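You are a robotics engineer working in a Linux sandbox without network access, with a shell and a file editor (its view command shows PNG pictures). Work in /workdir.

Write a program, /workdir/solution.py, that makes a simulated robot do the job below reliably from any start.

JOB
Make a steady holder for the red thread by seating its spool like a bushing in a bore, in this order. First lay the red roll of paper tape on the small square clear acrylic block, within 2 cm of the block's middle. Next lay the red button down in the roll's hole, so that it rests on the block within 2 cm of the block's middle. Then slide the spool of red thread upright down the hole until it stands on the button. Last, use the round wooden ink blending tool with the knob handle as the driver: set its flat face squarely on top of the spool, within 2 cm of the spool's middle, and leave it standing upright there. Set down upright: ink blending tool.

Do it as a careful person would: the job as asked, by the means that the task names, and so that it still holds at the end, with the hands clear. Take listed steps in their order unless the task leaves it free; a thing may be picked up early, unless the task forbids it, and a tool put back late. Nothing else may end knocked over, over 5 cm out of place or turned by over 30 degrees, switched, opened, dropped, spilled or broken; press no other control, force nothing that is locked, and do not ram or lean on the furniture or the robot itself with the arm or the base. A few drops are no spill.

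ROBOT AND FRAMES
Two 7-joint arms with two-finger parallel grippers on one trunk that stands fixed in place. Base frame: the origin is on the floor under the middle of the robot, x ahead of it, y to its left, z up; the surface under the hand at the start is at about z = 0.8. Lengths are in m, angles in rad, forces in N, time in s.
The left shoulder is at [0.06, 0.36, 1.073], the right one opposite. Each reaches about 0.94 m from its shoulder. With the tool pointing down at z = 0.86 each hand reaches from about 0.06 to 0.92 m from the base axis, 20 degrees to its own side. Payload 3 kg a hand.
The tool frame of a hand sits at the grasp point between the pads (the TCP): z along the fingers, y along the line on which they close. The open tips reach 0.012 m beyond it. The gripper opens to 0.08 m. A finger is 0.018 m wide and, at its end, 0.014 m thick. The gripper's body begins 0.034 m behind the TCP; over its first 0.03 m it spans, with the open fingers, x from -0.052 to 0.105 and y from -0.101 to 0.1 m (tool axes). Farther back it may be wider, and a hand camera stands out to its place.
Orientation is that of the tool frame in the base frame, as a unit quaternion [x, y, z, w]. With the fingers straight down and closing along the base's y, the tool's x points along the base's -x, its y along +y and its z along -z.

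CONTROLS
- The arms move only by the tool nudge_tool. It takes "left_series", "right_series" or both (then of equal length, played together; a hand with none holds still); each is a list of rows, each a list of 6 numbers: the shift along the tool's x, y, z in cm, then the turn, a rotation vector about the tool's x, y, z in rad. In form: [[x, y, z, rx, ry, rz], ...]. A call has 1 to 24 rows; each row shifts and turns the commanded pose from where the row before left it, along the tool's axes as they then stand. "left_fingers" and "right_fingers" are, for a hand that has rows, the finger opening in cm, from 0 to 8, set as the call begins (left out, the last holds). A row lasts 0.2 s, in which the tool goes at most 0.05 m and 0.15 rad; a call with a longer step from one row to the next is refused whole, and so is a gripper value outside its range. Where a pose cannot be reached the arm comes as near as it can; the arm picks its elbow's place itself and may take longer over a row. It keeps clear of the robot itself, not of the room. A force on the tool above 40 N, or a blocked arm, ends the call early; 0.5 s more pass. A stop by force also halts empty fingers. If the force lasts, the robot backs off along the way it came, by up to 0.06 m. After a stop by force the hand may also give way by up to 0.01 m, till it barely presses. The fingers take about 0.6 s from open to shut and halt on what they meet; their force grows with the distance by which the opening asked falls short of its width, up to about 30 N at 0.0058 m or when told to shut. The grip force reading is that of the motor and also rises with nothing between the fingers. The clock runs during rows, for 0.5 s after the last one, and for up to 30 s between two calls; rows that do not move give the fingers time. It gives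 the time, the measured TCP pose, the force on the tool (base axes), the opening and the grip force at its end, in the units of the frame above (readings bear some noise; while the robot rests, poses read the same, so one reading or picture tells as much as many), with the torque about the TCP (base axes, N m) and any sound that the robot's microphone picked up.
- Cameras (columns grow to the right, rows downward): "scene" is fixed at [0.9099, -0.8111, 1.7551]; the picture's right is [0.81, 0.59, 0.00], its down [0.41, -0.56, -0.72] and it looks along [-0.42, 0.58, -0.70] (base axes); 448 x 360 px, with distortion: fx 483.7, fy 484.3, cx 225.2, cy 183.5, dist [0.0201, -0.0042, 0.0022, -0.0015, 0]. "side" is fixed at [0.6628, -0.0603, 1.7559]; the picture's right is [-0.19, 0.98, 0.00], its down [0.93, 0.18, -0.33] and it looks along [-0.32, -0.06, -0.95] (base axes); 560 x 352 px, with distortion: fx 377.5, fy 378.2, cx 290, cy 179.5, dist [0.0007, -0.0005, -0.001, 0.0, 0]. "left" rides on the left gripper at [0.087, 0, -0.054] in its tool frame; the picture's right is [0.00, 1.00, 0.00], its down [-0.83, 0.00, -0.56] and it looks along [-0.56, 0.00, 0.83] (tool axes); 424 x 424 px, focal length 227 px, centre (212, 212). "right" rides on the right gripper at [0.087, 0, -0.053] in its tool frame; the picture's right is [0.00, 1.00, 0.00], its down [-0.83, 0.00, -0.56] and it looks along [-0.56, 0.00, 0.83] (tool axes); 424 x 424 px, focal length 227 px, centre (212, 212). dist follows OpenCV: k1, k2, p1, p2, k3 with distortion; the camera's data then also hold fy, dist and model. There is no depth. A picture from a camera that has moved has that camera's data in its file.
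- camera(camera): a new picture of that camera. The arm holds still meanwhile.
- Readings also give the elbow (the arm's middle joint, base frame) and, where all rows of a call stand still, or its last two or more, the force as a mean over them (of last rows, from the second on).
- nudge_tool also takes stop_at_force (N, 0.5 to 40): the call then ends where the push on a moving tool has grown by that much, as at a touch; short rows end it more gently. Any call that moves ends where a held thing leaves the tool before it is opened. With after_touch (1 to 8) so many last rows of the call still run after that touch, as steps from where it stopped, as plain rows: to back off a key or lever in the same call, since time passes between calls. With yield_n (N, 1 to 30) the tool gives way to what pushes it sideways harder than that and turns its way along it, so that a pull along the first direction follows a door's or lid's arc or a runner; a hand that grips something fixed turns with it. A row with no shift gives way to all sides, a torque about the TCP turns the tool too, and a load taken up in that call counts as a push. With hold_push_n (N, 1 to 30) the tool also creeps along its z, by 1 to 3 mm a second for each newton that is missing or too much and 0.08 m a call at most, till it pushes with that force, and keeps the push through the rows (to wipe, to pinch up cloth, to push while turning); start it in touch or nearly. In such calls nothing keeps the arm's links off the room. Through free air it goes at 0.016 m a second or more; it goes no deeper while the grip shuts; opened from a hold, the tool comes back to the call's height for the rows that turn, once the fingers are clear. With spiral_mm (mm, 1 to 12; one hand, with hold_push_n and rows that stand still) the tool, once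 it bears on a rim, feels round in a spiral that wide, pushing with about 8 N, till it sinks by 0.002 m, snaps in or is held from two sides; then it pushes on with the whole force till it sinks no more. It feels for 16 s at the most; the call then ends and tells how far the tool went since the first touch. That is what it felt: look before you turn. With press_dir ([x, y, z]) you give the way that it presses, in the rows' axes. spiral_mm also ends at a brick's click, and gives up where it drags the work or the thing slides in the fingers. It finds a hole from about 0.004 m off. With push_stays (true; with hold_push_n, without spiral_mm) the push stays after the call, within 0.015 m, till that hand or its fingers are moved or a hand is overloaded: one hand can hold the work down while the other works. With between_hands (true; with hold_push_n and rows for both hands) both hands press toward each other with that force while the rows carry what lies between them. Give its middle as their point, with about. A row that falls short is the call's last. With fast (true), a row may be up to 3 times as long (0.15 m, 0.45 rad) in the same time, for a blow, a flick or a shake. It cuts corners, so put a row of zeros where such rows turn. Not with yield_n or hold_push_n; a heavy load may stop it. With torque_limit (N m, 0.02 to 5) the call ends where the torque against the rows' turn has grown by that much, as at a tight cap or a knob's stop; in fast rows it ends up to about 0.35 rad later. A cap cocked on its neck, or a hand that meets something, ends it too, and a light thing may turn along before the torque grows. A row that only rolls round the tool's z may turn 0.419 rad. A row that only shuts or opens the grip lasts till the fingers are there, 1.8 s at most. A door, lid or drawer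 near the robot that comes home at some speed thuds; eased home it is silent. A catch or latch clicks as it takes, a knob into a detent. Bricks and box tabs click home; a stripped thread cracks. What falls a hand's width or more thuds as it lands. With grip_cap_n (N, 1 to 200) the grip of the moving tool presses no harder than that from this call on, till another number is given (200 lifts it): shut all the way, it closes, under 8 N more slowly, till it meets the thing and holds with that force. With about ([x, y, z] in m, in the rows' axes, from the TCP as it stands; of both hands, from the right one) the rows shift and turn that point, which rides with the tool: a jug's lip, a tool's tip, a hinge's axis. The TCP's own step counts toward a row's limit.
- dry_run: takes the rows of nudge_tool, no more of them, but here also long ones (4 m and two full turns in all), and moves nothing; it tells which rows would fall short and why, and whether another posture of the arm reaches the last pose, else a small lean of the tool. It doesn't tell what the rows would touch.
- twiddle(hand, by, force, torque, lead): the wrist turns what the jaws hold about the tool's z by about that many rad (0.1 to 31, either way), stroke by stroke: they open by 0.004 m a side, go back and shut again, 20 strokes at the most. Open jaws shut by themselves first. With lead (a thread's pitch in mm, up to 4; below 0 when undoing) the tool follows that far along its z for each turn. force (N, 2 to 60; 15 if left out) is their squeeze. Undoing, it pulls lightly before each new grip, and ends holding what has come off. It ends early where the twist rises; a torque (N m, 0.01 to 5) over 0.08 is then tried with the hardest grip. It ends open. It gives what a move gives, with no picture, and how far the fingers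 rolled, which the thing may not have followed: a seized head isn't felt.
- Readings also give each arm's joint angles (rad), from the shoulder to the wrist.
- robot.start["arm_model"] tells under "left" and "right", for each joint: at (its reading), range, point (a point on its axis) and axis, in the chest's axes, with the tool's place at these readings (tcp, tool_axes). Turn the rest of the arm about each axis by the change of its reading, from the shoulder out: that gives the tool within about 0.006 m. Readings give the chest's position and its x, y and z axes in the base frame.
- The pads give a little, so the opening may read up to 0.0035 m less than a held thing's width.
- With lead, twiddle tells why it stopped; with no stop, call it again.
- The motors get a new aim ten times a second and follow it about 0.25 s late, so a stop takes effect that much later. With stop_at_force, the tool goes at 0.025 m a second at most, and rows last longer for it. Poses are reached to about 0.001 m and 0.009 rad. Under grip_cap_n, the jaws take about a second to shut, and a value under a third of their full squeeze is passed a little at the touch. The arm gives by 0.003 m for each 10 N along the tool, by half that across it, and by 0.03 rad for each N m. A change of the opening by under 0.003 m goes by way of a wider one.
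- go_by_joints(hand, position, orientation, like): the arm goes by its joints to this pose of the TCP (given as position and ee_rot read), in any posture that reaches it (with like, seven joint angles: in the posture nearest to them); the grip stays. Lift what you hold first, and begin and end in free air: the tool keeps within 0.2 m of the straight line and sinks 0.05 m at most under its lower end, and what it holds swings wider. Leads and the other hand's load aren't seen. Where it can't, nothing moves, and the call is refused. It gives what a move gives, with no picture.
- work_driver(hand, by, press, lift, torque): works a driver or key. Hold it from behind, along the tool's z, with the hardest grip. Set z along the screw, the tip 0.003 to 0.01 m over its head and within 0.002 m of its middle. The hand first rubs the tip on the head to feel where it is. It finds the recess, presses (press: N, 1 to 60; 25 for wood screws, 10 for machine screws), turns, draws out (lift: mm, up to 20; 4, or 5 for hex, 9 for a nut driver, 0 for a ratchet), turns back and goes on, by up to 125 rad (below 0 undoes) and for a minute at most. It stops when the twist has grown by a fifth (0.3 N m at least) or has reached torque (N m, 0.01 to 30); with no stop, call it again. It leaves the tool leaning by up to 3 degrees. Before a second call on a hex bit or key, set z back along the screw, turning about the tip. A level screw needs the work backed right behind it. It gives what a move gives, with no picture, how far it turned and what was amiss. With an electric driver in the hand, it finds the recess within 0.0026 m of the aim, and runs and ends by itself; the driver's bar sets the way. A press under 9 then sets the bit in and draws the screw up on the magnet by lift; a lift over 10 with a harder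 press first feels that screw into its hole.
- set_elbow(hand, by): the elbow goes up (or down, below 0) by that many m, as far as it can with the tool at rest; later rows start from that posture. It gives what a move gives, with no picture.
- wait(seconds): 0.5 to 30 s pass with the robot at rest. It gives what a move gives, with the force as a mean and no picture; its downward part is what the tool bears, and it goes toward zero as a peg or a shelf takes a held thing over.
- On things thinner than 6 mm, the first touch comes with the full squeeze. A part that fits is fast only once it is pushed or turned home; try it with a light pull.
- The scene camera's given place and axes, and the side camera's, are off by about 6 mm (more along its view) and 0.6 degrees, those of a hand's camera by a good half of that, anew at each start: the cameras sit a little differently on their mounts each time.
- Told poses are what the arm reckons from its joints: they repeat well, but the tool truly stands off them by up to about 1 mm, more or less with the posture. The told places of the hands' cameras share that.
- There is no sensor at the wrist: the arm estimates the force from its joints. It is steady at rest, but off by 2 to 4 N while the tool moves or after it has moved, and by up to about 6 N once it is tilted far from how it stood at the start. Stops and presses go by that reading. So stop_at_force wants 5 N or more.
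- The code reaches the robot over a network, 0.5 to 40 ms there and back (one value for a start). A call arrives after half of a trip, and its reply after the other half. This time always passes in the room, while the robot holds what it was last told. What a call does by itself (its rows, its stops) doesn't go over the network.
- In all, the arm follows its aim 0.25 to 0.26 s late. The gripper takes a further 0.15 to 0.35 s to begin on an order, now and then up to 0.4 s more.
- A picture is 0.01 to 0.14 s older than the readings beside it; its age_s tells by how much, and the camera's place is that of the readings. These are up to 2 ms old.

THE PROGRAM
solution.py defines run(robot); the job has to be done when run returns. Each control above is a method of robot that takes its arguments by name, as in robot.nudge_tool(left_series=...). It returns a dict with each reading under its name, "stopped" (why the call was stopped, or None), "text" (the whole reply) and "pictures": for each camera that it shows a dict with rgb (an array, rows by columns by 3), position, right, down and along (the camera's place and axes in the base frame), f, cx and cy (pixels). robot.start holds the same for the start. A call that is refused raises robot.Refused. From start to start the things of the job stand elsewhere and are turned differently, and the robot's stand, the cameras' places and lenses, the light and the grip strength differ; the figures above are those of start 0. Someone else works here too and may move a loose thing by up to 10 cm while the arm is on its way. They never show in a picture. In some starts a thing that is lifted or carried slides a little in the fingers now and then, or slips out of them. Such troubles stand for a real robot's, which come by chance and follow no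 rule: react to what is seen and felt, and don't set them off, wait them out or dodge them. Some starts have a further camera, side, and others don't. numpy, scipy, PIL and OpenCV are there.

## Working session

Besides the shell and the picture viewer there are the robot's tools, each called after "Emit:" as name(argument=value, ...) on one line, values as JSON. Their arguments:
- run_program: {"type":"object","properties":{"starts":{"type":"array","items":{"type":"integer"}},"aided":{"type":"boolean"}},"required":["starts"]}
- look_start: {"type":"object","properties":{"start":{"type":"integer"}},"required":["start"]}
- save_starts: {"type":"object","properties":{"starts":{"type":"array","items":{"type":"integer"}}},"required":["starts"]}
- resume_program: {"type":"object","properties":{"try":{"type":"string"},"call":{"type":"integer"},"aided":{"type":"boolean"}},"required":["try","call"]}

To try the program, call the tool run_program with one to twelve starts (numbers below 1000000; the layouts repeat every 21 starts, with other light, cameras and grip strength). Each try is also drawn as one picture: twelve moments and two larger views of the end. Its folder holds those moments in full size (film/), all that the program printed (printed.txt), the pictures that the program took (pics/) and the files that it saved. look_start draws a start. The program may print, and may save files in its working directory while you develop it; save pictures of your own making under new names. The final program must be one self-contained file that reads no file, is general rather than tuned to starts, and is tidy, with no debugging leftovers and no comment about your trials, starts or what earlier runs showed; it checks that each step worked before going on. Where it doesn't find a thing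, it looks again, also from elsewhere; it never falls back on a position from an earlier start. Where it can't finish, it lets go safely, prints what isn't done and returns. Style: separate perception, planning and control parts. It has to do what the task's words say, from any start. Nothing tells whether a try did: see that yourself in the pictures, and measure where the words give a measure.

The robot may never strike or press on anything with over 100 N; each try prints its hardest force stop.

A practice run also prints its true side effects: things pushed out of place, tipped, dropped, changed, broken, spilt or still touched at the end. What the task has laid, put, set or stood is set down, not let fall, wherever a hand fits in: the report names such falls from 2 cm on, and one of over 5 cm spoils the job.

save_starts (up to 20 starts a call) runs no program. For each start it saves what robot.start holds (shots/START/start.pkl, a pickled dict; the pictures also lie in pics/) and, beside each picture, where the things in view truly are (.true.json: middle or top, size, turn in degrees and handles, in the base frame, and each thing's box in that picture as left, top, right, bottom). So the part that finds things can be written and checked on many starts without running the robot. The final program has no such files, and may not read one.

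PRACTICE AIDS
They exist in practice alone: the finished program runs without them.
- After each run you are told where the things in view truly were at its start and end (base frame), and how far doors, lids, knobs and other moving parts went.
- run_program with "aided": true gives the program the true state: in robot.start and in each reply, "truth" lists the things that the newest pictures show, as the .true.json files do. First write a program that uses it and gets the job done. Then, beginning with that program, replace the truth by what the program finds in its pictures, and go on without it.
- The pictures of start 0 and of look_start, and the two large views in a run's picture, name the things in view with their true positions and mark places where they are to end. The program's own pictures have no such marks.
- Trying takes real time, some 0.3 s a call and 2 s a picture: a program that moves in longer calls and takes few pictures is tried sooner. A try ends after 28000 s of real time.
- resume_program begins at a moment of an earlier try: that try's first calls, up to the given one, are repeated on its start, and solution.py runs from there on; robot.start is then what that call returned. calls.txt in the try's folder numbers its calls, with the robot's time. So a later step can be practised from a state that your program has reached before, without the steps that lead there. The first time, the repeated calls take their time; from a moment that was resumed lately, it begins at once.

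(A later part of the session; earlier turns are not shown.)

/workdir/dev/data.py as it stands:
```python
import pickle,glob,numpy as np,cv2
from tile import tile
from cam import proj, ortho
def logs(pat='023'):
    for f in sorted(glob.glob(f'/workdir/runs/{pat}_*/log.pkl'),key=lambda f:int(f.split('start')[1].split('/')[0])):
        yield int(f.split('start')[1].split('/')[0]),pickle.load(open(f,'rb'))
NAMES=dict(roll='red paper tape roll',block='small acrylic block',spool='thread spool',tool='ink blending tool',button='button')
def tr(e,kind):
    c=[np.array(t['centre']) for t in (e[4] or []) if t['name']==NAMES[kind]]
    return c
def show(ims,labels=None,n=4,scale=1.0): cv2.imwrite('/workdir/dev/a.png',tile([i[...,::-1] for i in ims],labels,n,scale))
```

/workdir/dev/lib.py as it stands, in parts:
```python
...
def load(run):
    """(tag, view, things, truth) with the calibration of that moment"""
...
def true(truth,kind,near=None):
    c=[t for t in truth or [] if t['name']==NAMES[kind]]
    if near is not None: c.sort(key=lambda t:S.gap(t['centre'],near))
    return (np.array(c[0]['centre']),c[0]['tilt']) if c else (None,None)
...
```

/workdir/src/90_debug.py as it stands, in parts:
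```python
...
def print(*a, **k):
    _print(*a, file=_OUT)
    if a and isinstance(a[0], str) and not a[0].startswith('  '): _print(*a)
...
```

```bash
cd /workdir; cat runs/048_start131/printed.txt | head -30; wc -l runs/048_start131/calls.txt; for r in 055 056 057 058 059; do echo == $r; head -c 1500 runs/${r}_start131/printed.txt; head -3 runs/${r}_start131/calls.txt | cut -c1-200; done; grep -l "fast" dev/e*.py
```

```text
Trouble: the red button slipped out of the fingers
Trouble: the thread spool does not stand upright in the middle of the roll's hole
Trouble: the thread spool does not stand where it was set
Trouble: the thread spool does not stand where it was set
Trouble: the tape roll is no longer in its place
Trouble: the tape roll does not stand where it was set
Trouble: the tape roll is nowhere to be seen
Trouble: the tape roll is nowhere to be seen
Trouble: the tape roll is nowhere to be seen
Trouble: the tape roll is nowhere to be seen
Trouble: the tape roll is nowhere to be seen
Trouble: the tape roll is nowhere to be seen
Trouble: the tape roll is nowhere to be seen
Trouble: the tape roll is nowhere to be seen
Not done: lay the tape roll on the block
Not done: lay the red button in the roll's hole
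Not done: slide the spool into the roll's hole
Not done: stand the blending tool on the spool
533 runs/048_start131/calls.txt
== 055
## start p -5.3 -0.5 877.6 F 9.7 -2.4 34.8  roll [0.617, -0.056, 0.822] y156.0 t1 spool d[-6.0, -2.0, 20.0] y3.0 t19 foot -7.3 low -0.8
## pulse p -7.0 -0.0 878.9 F 0.0 1.5 2.0 sed its limit at 55 N (th roll [0.617, -0.056, 0.822] y156.0 t1 spool d[-5.0, -2.0, 20.0] y3.0 t18 foot -7.4 low -0.6
## pre p -7.0 -0.1 877.5 F 7.2 -4.3 32.8  roll [0.618, -0.056, 0.822] y156.0 t2 spool d[-6.0, -2.0, 20.0] y2.0 t18 foot -7.4 low -0.6
## pulse p -9.0 1.0 877.9 F 0.4 -1.0 12.7 sed its limit at 54 N (th roll [0.618, -0.056, 0.822] y156.0 t2 spool d[-6.0, -2.0, 20.0] y2.0 t18 foot -7.4 low -0.6
## pre p -8.7 0.6 877.8 F 4.0 -3.3 24.1  roll [0.618, -0.056, 0.823] y156.0 t3 spool d[-6.0, -1.0, 19.0] y2.0 t19 foot -7.3 low -0.8
## pulse p -9.5 2.5 878.0 F 1.9 -1.3 5.5 sed its limit at 44 N (th roll [0.619, -0.056, 0.823] y156.0 t3 spool d[-6.0, -2.0, 19.0] y2.0 t19 foot -7.3 low -0.8
## pre p -10.9 2.5 877.7 F 4.5 -1.6 29.5  roll [0.62, -0.056, 0.823] y156.0 t4 spool d[-6.0, -2.0, 19.0] y2.0 t18 foot -7.4 low -0.6
## pulse p -13.3 2.8 878.0 F -0.5 -2.5 14.2 sed its limit at 57 N (th roll [0.623, -0.056, 0.823] y156.0 t4 spool d[-5.0, -1.0, 19.0] y2.0 t18 foot -7.4 low -0.6
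## pre p -13.5 3.0 877.7 F 2.3 -4.0 23.1  roll [0.623, -0.056, 0.823] y156.0 t6 spool d[-5.0, -2.0, 19.0] y2.0 t18 foot -7.4 low -0.6
## pulse p -16.7 5.2 877.7 F 1.8 -0.4 6.8 sed its limit at 44 N (th roll [0.627, -0.057, 0.823] y156.0 t7 spool d[-6.0, -1.0, 19.0] y2.0 t17 foot -7.5 low -0.5
pic up []
roll [0.627, -0.057,1 2.2 s nudge_tool
2 4.1 s nudge_tool
3 4.1 s camera
== 056
pic up []
roll [0.618, -0.055, 0.822] y157.0 t1 spool d[-6.0, -3.0, 20.0] y3.0 t19 foot -7.3 low -0.8
edge 0.013422502312049113 0.01661664922197984
  settle t 526.6 p [ 0.5973 -0.0656  0.8926] err [ 0.7  0.9 -0.4] None F [0.4, -0.8, -0.5] w 0.0379 0.1 stop 
  settle t 527.3 p [ 0.5966 -0.0674  0.8924] err [-0.  -0.9 -0.6] None F [0.8, 0.6, -2.2] w 0.0379 0.0 stop 
  settle t 528.0 p [ 0.5963 -0.0662  0.8938] err [-0.3  0.3  0.8] None F [1.5, 0.4, -1.9] w 0.0379 0.0 stop 
  settle t 530.9 p [ 0.6096 -0.0589  0.8498] err [-0.1  0.4  0.3] None F [0.5, 0.5, -1.1] w 0.0379 0.1 stop 
  settle t 531.6 p [ 0.6099 -0.0598  0.8492] err [ 0.2 -0.5 -0.3] None F [1.3, 0.3, -1.5] w 0.0379 0.0 stop 
  settle t 532.4 p [ 0.61   -0.0593  0.8498] err [ 0.3 -0.   0.3] None F [0.9, -0.2, -1.2] w 0.0379 0.0 stop 
pic down []
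roll [0.618, -0.055, 0.822] y157.0 t1 spool d[-6.0, -3.0, 20.0] y3.0 t19 foot -7.3 low -0.8
grip t 534.1 p [ 0.61   -0.0593  0.8498] err None None F [1.7, 0.3, -1.9] w 0.0281 0.1 stop 
roll [0.618, -0.055, 0.822] y157.0 t1 spool d[-6.0, -3.0, 20.0] y3.0 t19 foot -7.3 low -0.8
b [-0.000285   -0.01661665  0.012     ]
## in s,t,h [1.1 0.2 4.1] tilt 19.0 F [-1.6  0.6 -1.9] T [-0.04 -0.21]  roll [0.618, -0.055, 0.822] y157.0 t1 spool d[-6.0, -3.0, 20.0] y3.0 t19 foot -7.3 low -0.8 w 0.0281
##  F10 a0.33161255787892263 s,t,h [ 1.2  0.1 -0.2] tilt 18.8 F [-1.6  0.6 -0.2] T [-0.07 -0.29]  roll [0.618, -0.055, 0.823] y156.0 t3 spool d[-8.0, -3.0, 19.0] y2.0 t24 foot -6.6 low -1.2 w 0.1 2.2 s nudge_tool
2 4.1 s nudge_tool
3 4.1 s camera
== 057
## over s,t,h [0.2 0.3 3.7] tilt 0.3 F [ 0.5 -0.3 -1. ] T [ 0.11 -0.09]  roll [0.611, -0.058, 0.822] y154.0 t0 spool d[-9.0, -5.0, 21.0] y1.0 t32 foot -4.2 low -0.5 w 0.0
## F8 x0.0 s,t,h [ 0.1  0.3 -0.3] tilt 0.3 F [-0.1 -0.3  0.9] T [ 0.14 -0.12]  roll [0.611, -0.058, 0.822] y154.0 t0 spool d[-9.0, -5.0, 21.0] y1.0 t32 foot -4.2 low -0.5 w 0.0
## F8 x0.0 s,t,h [ 0.6 -0.4 -2.4] tilt 0.3 F [0.9 0.8 1.9] T [ 0.07 -0.1 ]  roll [0.611, -0.057, 0.822] y154.0 t1 spool d[-9.0, -5.0, 20.0] y0.0 t34 foot -4.8 low -1.5 w 0.0
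## F7 x2.0 s,t,h [ 2.   0.6 -2.5] tilt 0.3 F [0.6 0.  6.9] T [ 0.04 -0.17]  roll [0.612, -0.057, 0.822] y155.0 t2 spool d[-10.0, -6.0, 20.0] y-1.0 t36 foot -4.4 low -1.4 w 0.0
## F7 x4.0 s,t,h [ 3.9  0.5 -2.6] tilt 0.3 F [-0.4  0.3  4.8] T [ 0.02 -0.17]  roll [0.611, -0.058, 0.823] y156.0 t2 spool d[-10.0, -5.0, 19.0] y-2.0 t39 foot -3.7 low -1.3 w 0.0
## F7 x6.0 s,t,h [ 5.2  0.3 -2.8] tilt 0.4 F [0.3 0.1 8.6] T [-0.04 -0.15]  roll [0.611, -0.058, 0.823] y156.0 t1 spool d[-11.0, -6.0, 19.0] y-2.0 t40 foot -3.4 low -1.3 w 0.0
## F7 x8.0 s,t,h [ 7.3 -0.2 -3.1] tilt 0.3 F [0.5 1.5 5.7] T [-0.17 -0.11]  roll [0.611, -0.058, 0.823] y156.0 t1 spool d[-12.0, -6.0, 19.0] y-4.0 t42 foot -2.9 low -1.1 w 0.0
## F7 x10.0 s,t,h [10.   0.1 -3.4] tilt 0.3 F [-0.3  1.1  3.5] T [-0.08 -0.21]  roll [0.61, -0.058, 0.823] y156.0 t4 spool d[-12.0, -7.0, 19.0] y-5.0 t46 foot -1.9 low -0.8 w 0.0
## F14 x9.0 s,t,h [ 9.9 -0.  -3.8] tilt 0.4 F [ 3.1  0.9 11.9] T [-0.1  -0.13]  roll [0.612,1 2.2 s nudge_tool
2 4.1 s nudge_tool
3 4.1 s camera
== 058
pic pushed []
roll [0.603, -0.063, 0.822] y155.0 t4 spool d[-11.0, -7.0, 20.0] y-3.0 t41 foot -3.2 low -1.2
## over s,t,h [ 0.4 -0.1  4.7] tilt 0.1 F [ 0.2 -0.7 -0.7] T [-0.02 -0.09]  roll [0.603, -0.063, 0.822] y155.0 t4 spool d[-11.0, -7.0, 20.0] y-3.0 t41 foot -3.2 low -1.2 w 0.0
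## F8 x0.0 s,t,h [ 0.1 -0.2  1.5] tilt 0.1 F [ 0.3 -0.3 -0.3] T [-0.03 -0.03]  roll [0.603, -0.063, 0.822] y155.0 t4 spool d[-11.0, -7.0, 20.0] y-3.0 t41 foot -3.2 low -1.2 w 0.0
## F8 x-1.0 s,t,h [-0.9 -0.3 -1.9] tilt 0.1 F [ 0.4  0.  -0.9] T [-0.02 -0.02]  roll [0.603, -0.063, 0.823] y156.0 t4 spool d[-11.0, -7.0, 18.0] y-4.0 t42 foot -3.9 low -2.1 w 0.0
## F14 x-2.0 s,t,h [-1.3  0.3 -3.3] tilt 0.2 F [1.8 0.5 6. ] T [-0.12 -0.03]  roll [0.604, -0.063, 0.822] y156.0 t2 spool d[-11.0, -7.0, 19.0] y-4.0 t43 foot -3.7 low -2.1 w 0.0
## F22 x-3.0 s,t,h [-2.   0.5 -3.8] tilt 0.2 F [ 3.1 -1.4 10.9] T [0.08 0.04]  roll [0.605, -0.063, 0.822] y156.0 t3 spool d[-11.0, -7.0, 18.0] y-4.0 t44 foot -4.4 low -3.0 w 0.0
## F30 x-4.0 s,t,h [-2.9  0.5 -4.1] tilt 0.4 F [ 2.2 -0.9 15. ] T [ 0.06 -0.11]  roll [0.606, -0.063, 0.821] y156.0 t2 spool d[-11.0, -6.0, 19.0] y-4.0 t44 foot -4.4 low -3.0 w 0.0
## F34 x-5.5 s,t,h [-4.4  1.5 -2.2] tilt 0.4 F [0.8 0.1 5.3] T [-0.01 -0.19] stopped in row 5 (left hand): the force on the too roll [0.607, -0.062, 0.823] y157.0 t3 spool d[-11.0, -7.0, 18.0] y-4.0 t43 foot -3.7 low -2.1 w 0.0
## F35 x-7.2 s,t,h [-5.8  0.6 -3.5] tilt -0.2 F [1.7 0.1 7.7] T [ 0.06 -0.23]  roll [0.607,1 2.2 s nudge_tool
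2 4.1 s nudge_tool
3 4.1 s camera
== 059
## start s,t,h [0. 0. 0.] tilt 0.1 F [ 9.7 -2.4 34.8] T [ 0.12 -0.15]  roll [0.617, -0.056, 0.822] y156.0 t1 spool d[-6.0, -2.0, 20.0] y3.0 t19 foot -7.3 low -0.8 w 0.0
## x-1.2 s,t,h [-1.  -0.3 -0.1] tilt 0.1 F [10.6 -2.7 32.9] T [ 0.22 -0.1 ]  roll [0.617, -0.056, 0.822] y156.0 t1 spool d[-5.0, -2.0, 20.0] y3.0 t18 foot -7.4 low -0.6 w 0.0
## x-2.4 s,t,h [-2.8  0.4 -0.2] tilt 0.1 F [ 9.2 -2.4 32.6] T [ 0.2  -0.14]  roll [0.618, -0.055, 0.822] y156.0 t1 spool d[-5.0, -2.0, 20.0] y3.0 t17 foot -7.5 low -0.5 w 0.0
## x-3.6 s,t,h [-3.6  0.5 -0.6] tilt 0.1 F [10.4 -2.9 32.7] T [ 0.23 -0.18]  roll [0.618, -0.055, 0.822] y156.0 t2 spool d[-4.0, -2.0, 20.0] y3.0 t16 foot -7.6 low -0.4 w 0.0
## x-4.8 s,t,h [-4.5  0.5 -0.7] tilt 0.1 F [ 9.  -2.5 33.6] T [ 0.2 -0.3]  roll [0.619, -0.055, 0.822] y156.0 t2 spool d[-5.0, -2.0, 20.0] y3.0 t15 foot -7.7 low -0.3 w 0.0
## x-6.0 s,t,h [-5.4  0.6 -1. ] tilt 0.1 F [10.5 -1.7 33.2] T [ 0.12 -0.13]  roll [0.619, -0.055, 0.822] y156.0 t3 spool d[-4.0, -2.0, 20.0] y3.0 t14 foot -7.8 low -0.1 w 0.0
## x-7.2 s,t,h [-7.   0.3 -0.6] tilt 0.1 F [ 8.2 -1.2 31.5] T [ 0.21 -0.31]  roll [0.619, -0.055, 0.823] y156.0 t3 spool d[-4.0, -1.0, 19.0] y3.0 t13 foot -7.9 low 0.0 w 0.0
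## x-8.4 s,t,h [-8.  -0.2 -1.3] tilt 0.1 F [ 8.7 -0.5 32.8] T [ 0.26 -0.23]  roll [0.619, -0.055, 0.823] y156.0 t4 spool d[-3.0, -1.0, 19.0] y3.0 t12 foot -8.0 low 0.2 w 0.0
## x-9.6 s,t,h [-9.3 -0.  -1.3] tilt 0.2 F [ 7.9 -0.2 32.2] T [ 0.25 -0.15]  roll [0.62, -0.055, 0.823] y156.01 2.2 s nudge_tool
2 4.1 s nudge_tool
3 4.1 s camera
```

```bash
cd /workdir; sed -n 120,215p runs/048_start131/calls.txt | cut -c1-170
```

```text
120 239.1 s nudge_tool
121 240.8 s nudge_tool
122 240.9 s camera
123 246.6 s nudge_tool
124 251.9 s nudge_tool
125 253.8 s nudge_tool
126 253.8 s camera
127 256.4 s nudge_tool
128 256.4 s camera
129 258.9 s nudge_tool
130 258.9 s camera
131 261.4 s nudge_tool
132 261.5 s camera
133 264.3 s nudge_tool
134 264.3 s camera
135 267.3 s nudge_tool
136 267.3 s camera
137 271.8 s nudge_tool
138 271.8 s camera
139 275.6 s nudge_tool
140 275.6 s camera
141 279.7 s nudge_tool
142 281.1 s nudge_tool
143 281.1 s camera
144 282.7 s nudge_tool
145 284.0 s nudge_tool
146 285.3 s nudge_tool
147 286.9 s nudge_tool
148 288.5 s nudge_tool
149 294.0 s nudge_tool
150 299.3 s nudge_tool
151 300.2 s nudge_tool
152 300.2 s camera
153 303.1 s nudge_tool
154 304.4 s nudge_tool
155 305.8 s nudge_tool
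156 309.9 s nudge_tool
157 311.4 s nudge_tool
158 313.2 s nudge_tool
159 313.2 s camera
160 315.0 s nudge_tool
161 316.7 s nudge_tool
162 318.2 s nudge_tool
163 320.1 s nudge_tool
164 320.1 s camera
165 321.6 s nudge_tool
166 322.9 s nudge_tool
167 324.5 s nudge_tool
168 324.6 s camera
169 328.3 s nudge_tool
170 328.3 s camera
171 334.7 s nudge_tool
172 336.0 s nudge_tool
173 336.0 s camera
174 339.8 s nudge_tool
175 339.8 s camera
176 344.0 s nudge_tool
177 345.4 s nudge_tool
178 346.7 s nudge_tool
179 348.0 s nudge_tool
180 348.0 s camera
181 349.6 s nudge_tool
182 351.2 s nudge_tool
183 352.8 s nudge_tool
184 357.4 s nudge_tool
185 357.4 s camera
186 360.3 s nudge_tool
187 361.6 s nudge_tool
188 363.0 s nudge_tool
189 364.3 s nudge_tool
190 365.6 s nudge_tool
191 369.8 s nudge_tool
192 369.8 s camera
193 371.2 s nudge_tool
194 372.5 s nudge_tool
195 374.1 s nudge_tool
196 374.1 s camera
197 377.9 s nudge_tool
198 377.9 s camera
199 380.8 s nudge_tool
200 380.9 s camera
201 384.6 s nudge_tool
202 384.6 s camera
203 388.8 s nudge_tool
204 390.1 s nudge_tool
205 391.4 s nudge_tool
206 392.8 s nudge_tool
207 392.8 s camera
208 395.0 s nudge_tool
209 396.3 s nudge_tool
210 397.4 s nudge_tool
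211 401.5 s nudge_tool
212 401.5 s camera
213 405.2 s nudge_tool
214 406.5 s nudge_tool
215 407.9 s nudge_tool
```

```bash
cd /workdir; ls runs/048_start131/pics | grep png | tr '\n' ' ' | cut -c1-1800; echo; sed -n 216,275p runs/048_start131/calls.txt | tr '\n' ';'; cat dev/mont.py; grep -n "fast" dev/e*.py dev/ins.py dev/base.py dev/lib.py| head; grep -n "pulse" dev/e*.py | cut -c1-200 | head -20
```

```text
000_left.png 000_right.png 000_scene.png 000_side.png 003_left.png 004_right.png 008_left.png 009_right.png 013_left.png 014_right.png 018_left.png 021_left.png 025_left.png 032_right.png 035_right.png 037_right.png 040_right.png 042_right.png 045_right.png 048_right.png 050_right.png 055_right.png 064_right.png 066_right.png 079_right.png 082_right.png 084_right.png 087_right.png 091_right.png 107_right.png 109_right.png 113_right.png 117_right.png 119_right.png 123_right.png 126_right.png 128_right.png 140_right.png 149_right.png 154_left.png 156_left.png 158_left.png 160_left.png 162_left.png 165_left.png 167_left.png 169_left.png 172_left.png 183_left.png 190_left.png 196_left.png 200_left.png 202_left.png 206_left.png 208_left.png 213_left.png 219_left.png 226_left.png 231_left.png 233_left.png 235_left.png 237_left.png 243_left.png 248_left.png 257_left.png 259_left.png 261_left.png 263_left.png 266_left.png 268_left.png 271_left.png 273_left.png 275_left.png 277_left.png 279_left.png 281_left.png 289_left.png 303_left.png 305_left.png 308_left.png 312_left.png 313_right.png 316_left.png 317_right.png 320_left.png 321_right.png 325_left.png 327_left.png 332_left.png 335_left.png 337_left.png 340_left.png 346_left.png 351_left.png 353_left.png 355_left.png 367_left.png 369_left.png 372_left.png 374_left.png 376_left.png 379_left.png 382_left.png 384_left.png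 386_left.png 388_left.png 392_left.png 405_left.png 407_left.png 410_left.png 413_left.png 414_right.png 417_left.png 418_right.png 421_left.png 422_right.png 428_left.png 429_right.png 432_left.png 433_right.png 436_left.png 437_right.png 440_left.png 441_right.png 444_left.png 445_right.png 448_left.png 449_right.png 453_left.png 454_right.png 457_left.png 459_left.png 462_left.png 465_left.png 466_right.png 

216 412.0 s nudge_tool;217 412.9 s nudge_tool;218 414.2 s nudge_tool;219 415.9 s nudge_tool;220 415.9 s camera;221 419.6 s nudge_tool;222 419.6 s camera;223 421.6 s nudge_tool;224 421.6 s camera;225 425.4 s nudge_tool;226 425.4 s camera;227 430.9 s nudge_tool;228 432.2 s nudge_tool;229 432.2 s camera;230 433.9 s nudge_tool;231 433.9 s camera;232 437.6 s nudge_tool;233 437.6 s camera;234 441.5 s nudge_tool;235 441.5 s camera;236 443.2 s nudge_tool;237 443.3 s camera;238 446.8 s nudge_tool;239 446.8 s camera;240 448.6 s nudge_tool;241 448.6 s camera;242 452.3 s nudge_tool;243 452.4 s camera;244 456.4 s nudge_tool;245 457.7 s nudge_tool;246 459.0 s nudge_tool;247 460.4 s nudge_tool;248 461.7 s nudge_tool;249 463.0 s nudge_tool;250 463.0 s camera;251 465.2 s nudge_tool;252 466.5 s nudge_tool;253 467.7 s nudge_tool;254 472.4 s nudge_tool;255 473.7 s nudge_tool;256 475.1 s nudge_tool;257 476.4 s nudge_tool;258 477.7 s nudge_tool;259 482.3 s nudge_tool;260 483.2 s nudge_tool;261 484.5 s nudge_tool;262 488.5 s nudge_tool;263 488.5 s camera;264 493.1 s nudge_tool;265 493.1 s camera;266 498.4 s nudge_tool;267 500.1 s nudge_tool;268 500.2 s camera;269 530.8 s nudge_tool;270 533.9 s nudge_tool;271 533.9 s camera;272 534.0 s camera;273 535.9 s nudge_tool;274 537.8 s nudge_tool;275 537.9 s camera;import pickle,sys,numpy as np,cv2
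def load(s): return pickle.load(open(f'/workdir/shots/{s}/start.pkl','rb'))
if __name__=='__main__':
    s=int(sys.argv[1]); d=load(s)
    ims=[]
    for c in ['scene','side','left','right']:
        im=np.zeros((848,1120,3),np.uint8)
        if c in d['pictures']:
            r=cv2.resize(d['pictures'][c]['rgb'],None,fx=2,fy=2,interpolation=cv2.INTER_CUBIC)[:848,:1120]
            im[:r.shape[0],:r.shape[1]]=r
        ims.append(im)
    m=np.vstack([np.hstack([ims[0][:720,:900],ims[1][:720]]),np.hstack([ims[2][:,:900],ims[3]])])
    cv2.imwrite(f'/workdir/dev/m{s}.png',m[...,::-1])
dev/e74.py:10:    rows([(3,10)]); rep('pulse'); print(W.last['text'][:900])
dev/e74.py:20:        rows([(4,extra)]); rep(f'pulse {extra}')
dev/e75.py:10:    rows([(3.4,-6,25)]); rep('pulse')
dev/e75.py:17:        rows([(3.6,-6.3,27)]); rep(f'pulse')
```

```bash
cd /workdir; python3 - <<'E'
import cv2,numpy as np
ns=[183,190,196,200,202,206,208,213,219,226,231,233,235,237,243,248,257,259,261,263]
ims=[]
for n in ns:
    im=cv2.imread(f'runs/048_start131/pics/{n:03d}_left.png')
    im=cv2.resize(im[100:424,62:362],None,fx=1.1,fy=1.1,interpolation=cv2.INTER_CUBIC)
    cv2.putText(im,str(n),(4,20),0,0.7,(255,0,0),2); ims.append(im)
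cv2.imwrite('dev/a.png',np.vstack([np.hstack(ims[i:i+5]) for i in range(0,20,5)]))
E
cat dev/e74.py | head -30
```

```text
def run(robot):
    d=np.radians(209-360); u=level(d)
    W.last=robot.start; H=A(robot,'left')
    def rep(tag):
        l=W.last; F=np.array(l['left_contact_force'])
        print('##',tag,'p',((H.p-[0.611,-0.058,0.87])@u*1000).round(1),(H.p[2]*1000).round(1),'F',(F@u).round(1),F[2],(l['stopped'] or '')[:150],state(l['truth']))
    def rows(r):
        W.last=robot.nudge_tool(left_series=[[x/10,0,z/10,0,0,0] for x,z in r])
    rep('start'); p0=H.p.copy()
    rows([(3,10)]); rep('pulse'); print(W.last['text'][:900])
    for extra in (14,18,22):
        H.sync(); H.cR=down(d)
        H.go(H.p+[0,0,0.006],down(d),say=False,hold=1); H.pic('up'); print(state(W.truth))
        s=thing(W.truth,'spool'); a=np.radians(s['tilt']); axis=u*np.sin(a)+UP*np.cos(a)
        edge=np.array(s['centre'])+0.02145*axis+0.01375*(UP*np.sin(a)-u*np.cos(a))
        H.go(edge+0.0126*UP+0.002*u,down(d),say=False,hold=2,step=0.003); rep('over')
        rows([(0.5,4)]*4+[(0,0)]); rep('pre')
        dz=(35-W.last['left_contact_force'][2])/2.0
        rows([(dz/8,dz/2)]*2+[(0,0)]); rep('pre')
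        rows([(4,extra)]); rep(f'pulse {extra}')
    H.sync(); H.go(H.p+[0,0,0.03],say=False,step=0.005); H.pic('up'); print(state(W.truth))
    dump()
```

View /workdir/dev/a.png

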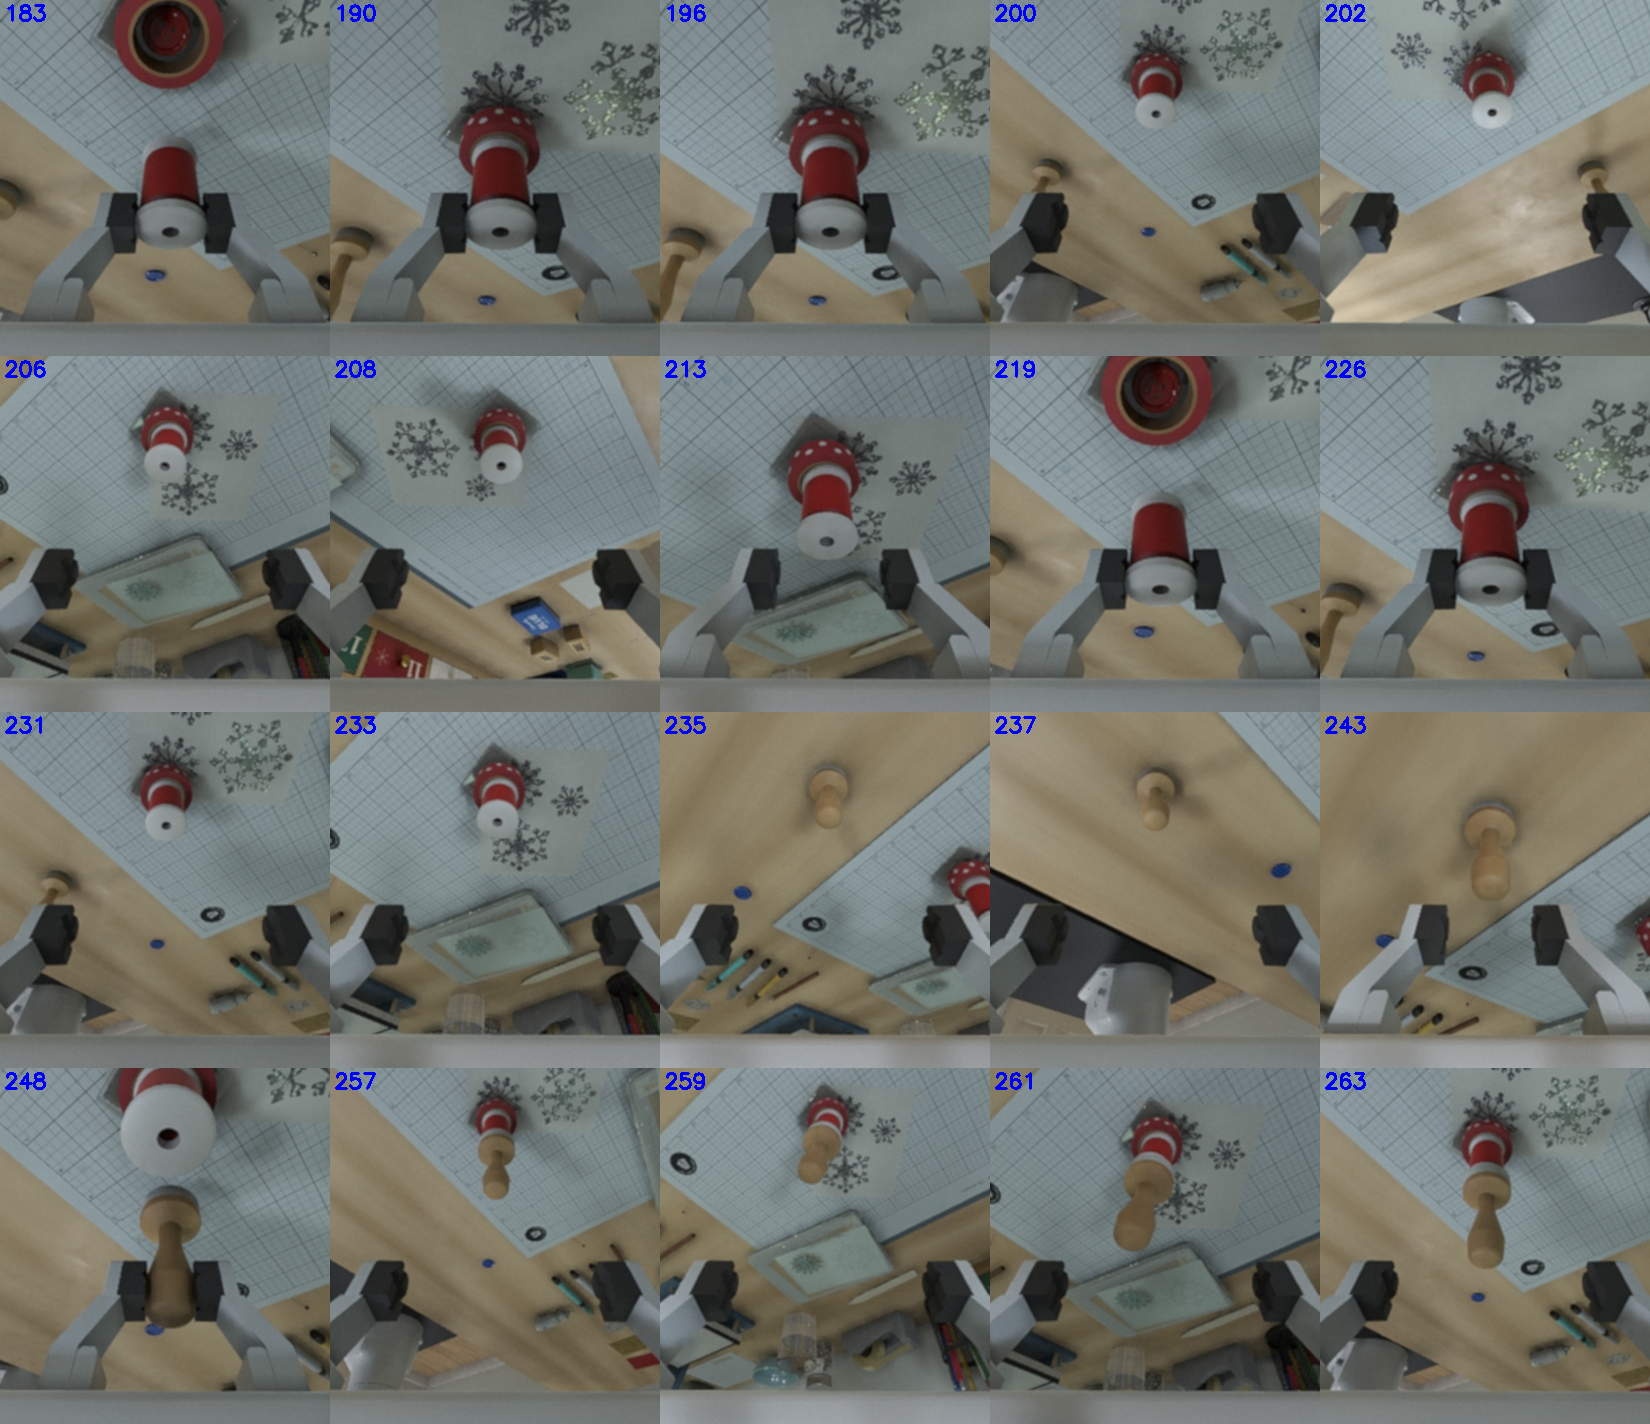

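```bash
cd /workdir; python3 - <<'E'
import cv2,numpy as np
ns=[263,266,268,271,273,275,277,279,281,289,303,305]
ims=[]
for n in ns:
    im=cv2.imread(f'runs/048_start131/pics/{n:03d}_left.png')
    im=cv2.resize(im[90:400,82:342],None,fx=1.4,fy=1.4,interpolation=cv2.INTER_CUBIC)
    cv2.putText(im,str(n),(4,20),0,0.7,(255,0,0),2); ims.append(im)
cv2.imwrite('dev/a.png',np.vstack([np.hstack(ims[i:i+4]) for i in range(0,12,4)]))
E
sed -n 272,325p runs/048_start131/calls.txt | sed 's/nudge_tool/n/; s/camera/CAM/' | tr '\n' ';'
```

```text
272 534.0 s CAM;273 535.9 s n;274 537.8 s n;275 537.9 s CAM;276 537.9 s CAM;277 539.8 s n;278 541.7 s n;279 541.8 s CAM;280 541.8 s CAM;281 575.9 s n;282 578.5 s n;283 578.5 s CAM;284 582.3 s n;285 582.3 s CAM;286 587.4 s n;287 588.7 s n;288 590.0 s n;289 591.4 s n;290 591.4 s CAM;291 593.1 s n;292 594.9 s n;293 594.9 s CAM;294 598.5 s n;295 598.5 s CAM;296 604.2 s n;297 605.6 s n;298 605.6 s CAM;299 610.0 s n;300 611.3 s n;301 612.7 s n;302 614.0 s n;303 614.0 s CAM;304 615.6 s n;305 617.0 s n;306 618.1 s n;307 622.1 s n;308 622.1 s CAM;309 624.8 s n;310 624.8 s CAM;311 627.4 s n;312 627.4 s CAM;313 632.9 s n;314 638.2 s n;315 639.4 s n;316 640.7 s n;317 642.0 s n;318 643.4 s n;319 644.5 s n;320 645.4 s n;321 646.7 s n;322 650.4 s n;323 650.4 s CAM;324 653.9 s n;325 653.9 s CAM;
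```

View /workdir/dev/a.png

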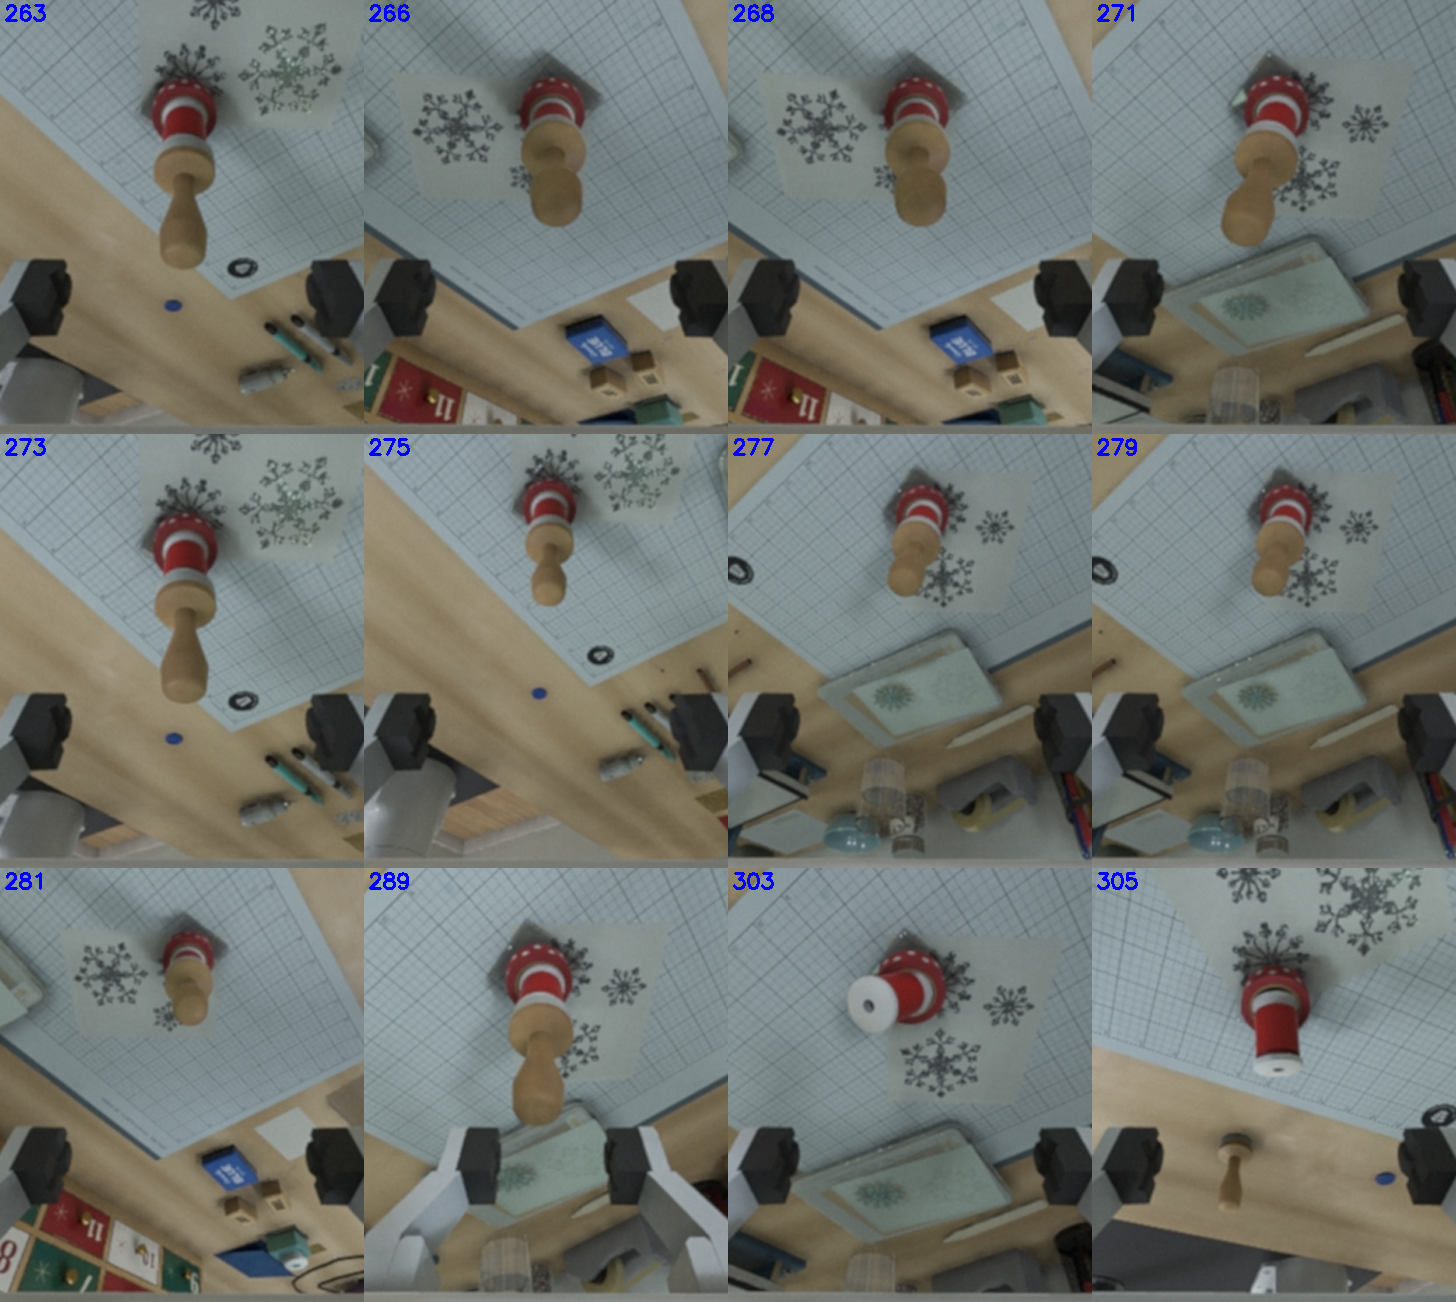

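```bash
cd /workdir; grep -n "def carry_route" -A28 dev/src_v5/30_planning.py; grep -n "PASSING_GAP\|DISTRACT\|CLUTTER" dev/src_v5/30_planning.py | head; grep -n "def path" -A22 dev/src_v5/30_planning.py; python3 - <<'E'
import json
for n in (289,303,305):
    d=json.load(open(f'runs/048_start131/pics/{n}_left.json')); print(n,{k:d[k] for k in d if k in('position','along','right','time')})
E
ls runs/048_start131/film
```

```text
217:def carry_route(reach, start, goal, load, obstacles):
218-    """Waypoints that keep a load low and lift it over what is in the way."""
219-    poses = [lowest_pass(pose, load, obstacles) for pose in [start, *reach.path(start, goal, 14 * MM)]]
220-    heights = [pose.position[2] for pose in poses]
221-    floor = min(start.position[2], goal.position[2])
222-    route = [pose.at_least(max(floor, *heights[max(0, index - 1):index + 2])) for index, pose in enumerate(poses)]
223-    return route + [goal]
224-
225-
226-def clutter_under(pose, opening, clutter):
227-    """The area in cm2 of unknown things at or just beside the places of the fingertips."""
228-    local = (clutter - pose.position) @ Pose(pose.position, pose.heading).axes
229-    under = (np.abs(local[:, 0]) < 13 * MM) & (np.abs(local[:, 1]) < opening / 2 + 19 * MM)
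230-    return 0.04 * under.sum()
231-
232-
233-def best_grip(reach, body, lean, obstacles, clutter=None, near=None):
234-    """(cost, pose) of the best heading in which to hold a standing thing, or (inf, None)."""
235-    opening = body.shape.grip_width + FINGER_ROOM
236-    best = (np.inf, None)
237-    for heading in reach.headings(body.foot):
238-        pose = grip_pose(body, heading, lean)
239-        margin = min(reach.margin(pose), reach.margin(pose.moved(0.08 * UP)))
240-        room = clearance(hand_points(pose, opening), obstacles) if margin > 0 else -1
241-        if room > 1 * MM:
242-            cost = (0.2 * abs(heading - (reach.bearing(body.foot) if near is None else near)) + reach.doubt(pose)
243-                    + max(0, 15 * MM - room) / (3 * MM) + max(0, 30 * MM - margin) / (30 * MM))
244-            if clutter is not None and body.shape.grip_height < 30 * MM:
245-                cost += 3 * np.sqrt(clutter_under(pose, opening, clutter))
21:PASSING_GAP = 18 * MM         # from the things of the job; more than a load can slide in the fingers
212:    while clearance(points + rise * UP, obstacles) < PASSING_GAP:
90:    def path(self, start, goal, step):
91-        """Poses from start to goal that swing round the shoulder and keep within the arm's length."""
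92-        first, last = (np.array([gap(pose.position, self.shoulder), self.bearing(pose.position), pose.position[2],
93-                                 pose.heading, pose.lean, pose.bank]) for pose in (start, goal))
94-        longest = max(WRIST_REACH[1], self.stretch(start), self.stretch(goal))
95-
96-        def between(radius, bearing, z, *angles):
97-            pose = Pose(at_height(self.shoulder + radius * level(bearing), z), *angles)
98-            return pose.moved(-level(bearing) * max(0.0, self.stretch(pose) - longest))
99-
100-        count = int(max(1, np.ceil(np.linalg.norm(goal.position - start.position) / step),
101-                        np.ceil(np.linalg.norm((last - first)[3:]) / TURN_STEP)))
102-        while True:
103-            poses = [between(*values) for values in np.linspace(first, last, count + 1)]
104-            if np.linalg.norm(np.diff([pose.position for pose in poses], axis=0), axis=1).max() < 1.05 * step:
105-                return poses[1:]
106-            count += 1
107-
108-
109-def vantage(point, heading, lean=0.0, ahead=0.0, distance=LOOK_DISTANCE):
110-    """The pose from which a point lies at (ahead, 0, distance) in the tool frame."""
111-    pose = Pose(point, heading, lean)
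112-    return pose.moved(-pose.axes @ np.array([ahead, 0.0, distance]))
289 {'position': [0.5347, -0.0185, 1.007], 'right': [0.599, 0.7898, 0.1312], 'along': [0.5267, -0.2653, -0.8076]}
303 {'position': [0.5474, -0.0058, 0.9928], 'right': [0.6009, 0.7994, -0.0004], 'along': [0.45, -0.3387, -0.8263]}
305 {'position': [0.6961, -0.024, 0.993], 'right': [0.3921, -0.92, -0.0022], 'along': [-0.5166, -0.2183, -0.8279]}
00_0s.png
01_57s.png
02_79s.png
03_123s.png
04_179s.png
05_223s.png
06_317s.png
07_393s.png
08_576s.png
09_799s.png
10_889s.png
11_1034s.png
```

```bash
cd /workdir; python3 - <<'E'
import json,glob
for f in glob.glob('shots/5/pics/*.true.json'):
    d=json.load(open(f))
    for t in (d if isinstance(d,list) else d.get('things',d)):
        if 'tool' in t['name'] or 'small' in t['name']: print(t['name'],t['centre'])
E
grep -n "def free_spots" -A16 dev/src_v5/30_planning.py; grep -n "def lowest_pass" -A10 dev/src_v5/30_planning.py; cat dev/cands.py | cut -c1-400
```

```text
small acrylic block [0.612, -0.058, 0.809]
ink blending tool [0.441, -0.08, 0.832]
small acrylic block [0.612, -0.058, 0.809]
ink blending tool [0.441, -0.08, 0.832]
small acrylic block [0.612, -0.058, 0.809]
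ink blending tool [0.441, -0.08, 0.832]
small acrylic block [0.612, -0.058, 0.809]
ink blending tool [0.441, -0.08, 0.832]
305:def free_spots(home, taken):
306-    """Places on the table clear of the taken points: a thing's home, then places between the arms."""
307-    spots = [np.array([x, y, TABLE_Z]) for x in (0.42, 0.48, 0.36) for y in (0.0, 0.08, -0.08, 0.16, -0.16)]
308-    return [spot for spot in [home, *spots] if spot is not None
309-            and all(gap(spot, point) > (40 * MM if spot is home else 70 * MM) for point in taken)]
310-
311-
312-def survey_stations(side, round_):
313-    """Poses from which one hand's camera sees its half of the table; each round differs."""
314-    sign = 1 if side == "left" else -1
315-    rounds = ([(x, 0.2, 1.08, 0.0) for x in (0.36, 0.52, 0.68)],
316-              [(0.40, 0.16, 1.03, -0.6), (0.42, 0.38, 1.03, 0.0), (0.62, 0.36, 1.03, 0.0), (0.66, 0.16, 1.03, -0.6)],
317-              [(0.36, 0.24, 1.14, 0.5), (0.55, 0.17, 1.14, -0.9), (0.72, 0.22, 1.14, 0.0)])
318-    return [Pose(np.array([x, sign * y, z]), sign * heading, 0.15) for x, y, z, heading in rounds[round_]]
319-
320-
321-def easy_pose(side):
208:def lowest_pass(pose, load, obstacles):
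209-    """The pose at the least height at which the hand and its load are clear of everything."""
210-    points = hand_points(pose, load.shape.grip_width, load)
211-    rise = TABLE_Z + CARRY_GAP - points[:, 2].min()
212-    while clearance(points + rise * UP, obstacles) < PASSING_GAP:
213-        rise += 3 * MM
214-    return pose.moved(rise * UP)
215-
216-
217-def carry_route(reach, start, goal, load, obstacles):
218-    """Waypoints that keep a load low and lift it over what is in the way."""
CANDS={0: [[0.9099, -0.8111, 1.7551], 'right', [0.353, -0.225, 0.807], [0.443, 0.155, 0.821]], 3: [[0.778, 0.6957, 1.4814], 'left', [0.476, -0.167, 0.807], [0.588, 0.353, 0.821]], 6: [[0.2144, -0.7254, 1.4606], 'left', [0.317, -0.061, 0.807], [0.362, 0.291, 0.821]], 9: [[0.7785, -0.3446, 1.6062], 'right', [0.386, -0.15, 0.807], [0.399, 0.083, 0.821]], 10: [[0.2421, -0.614, 1.3733], 'left', [0.312,
```

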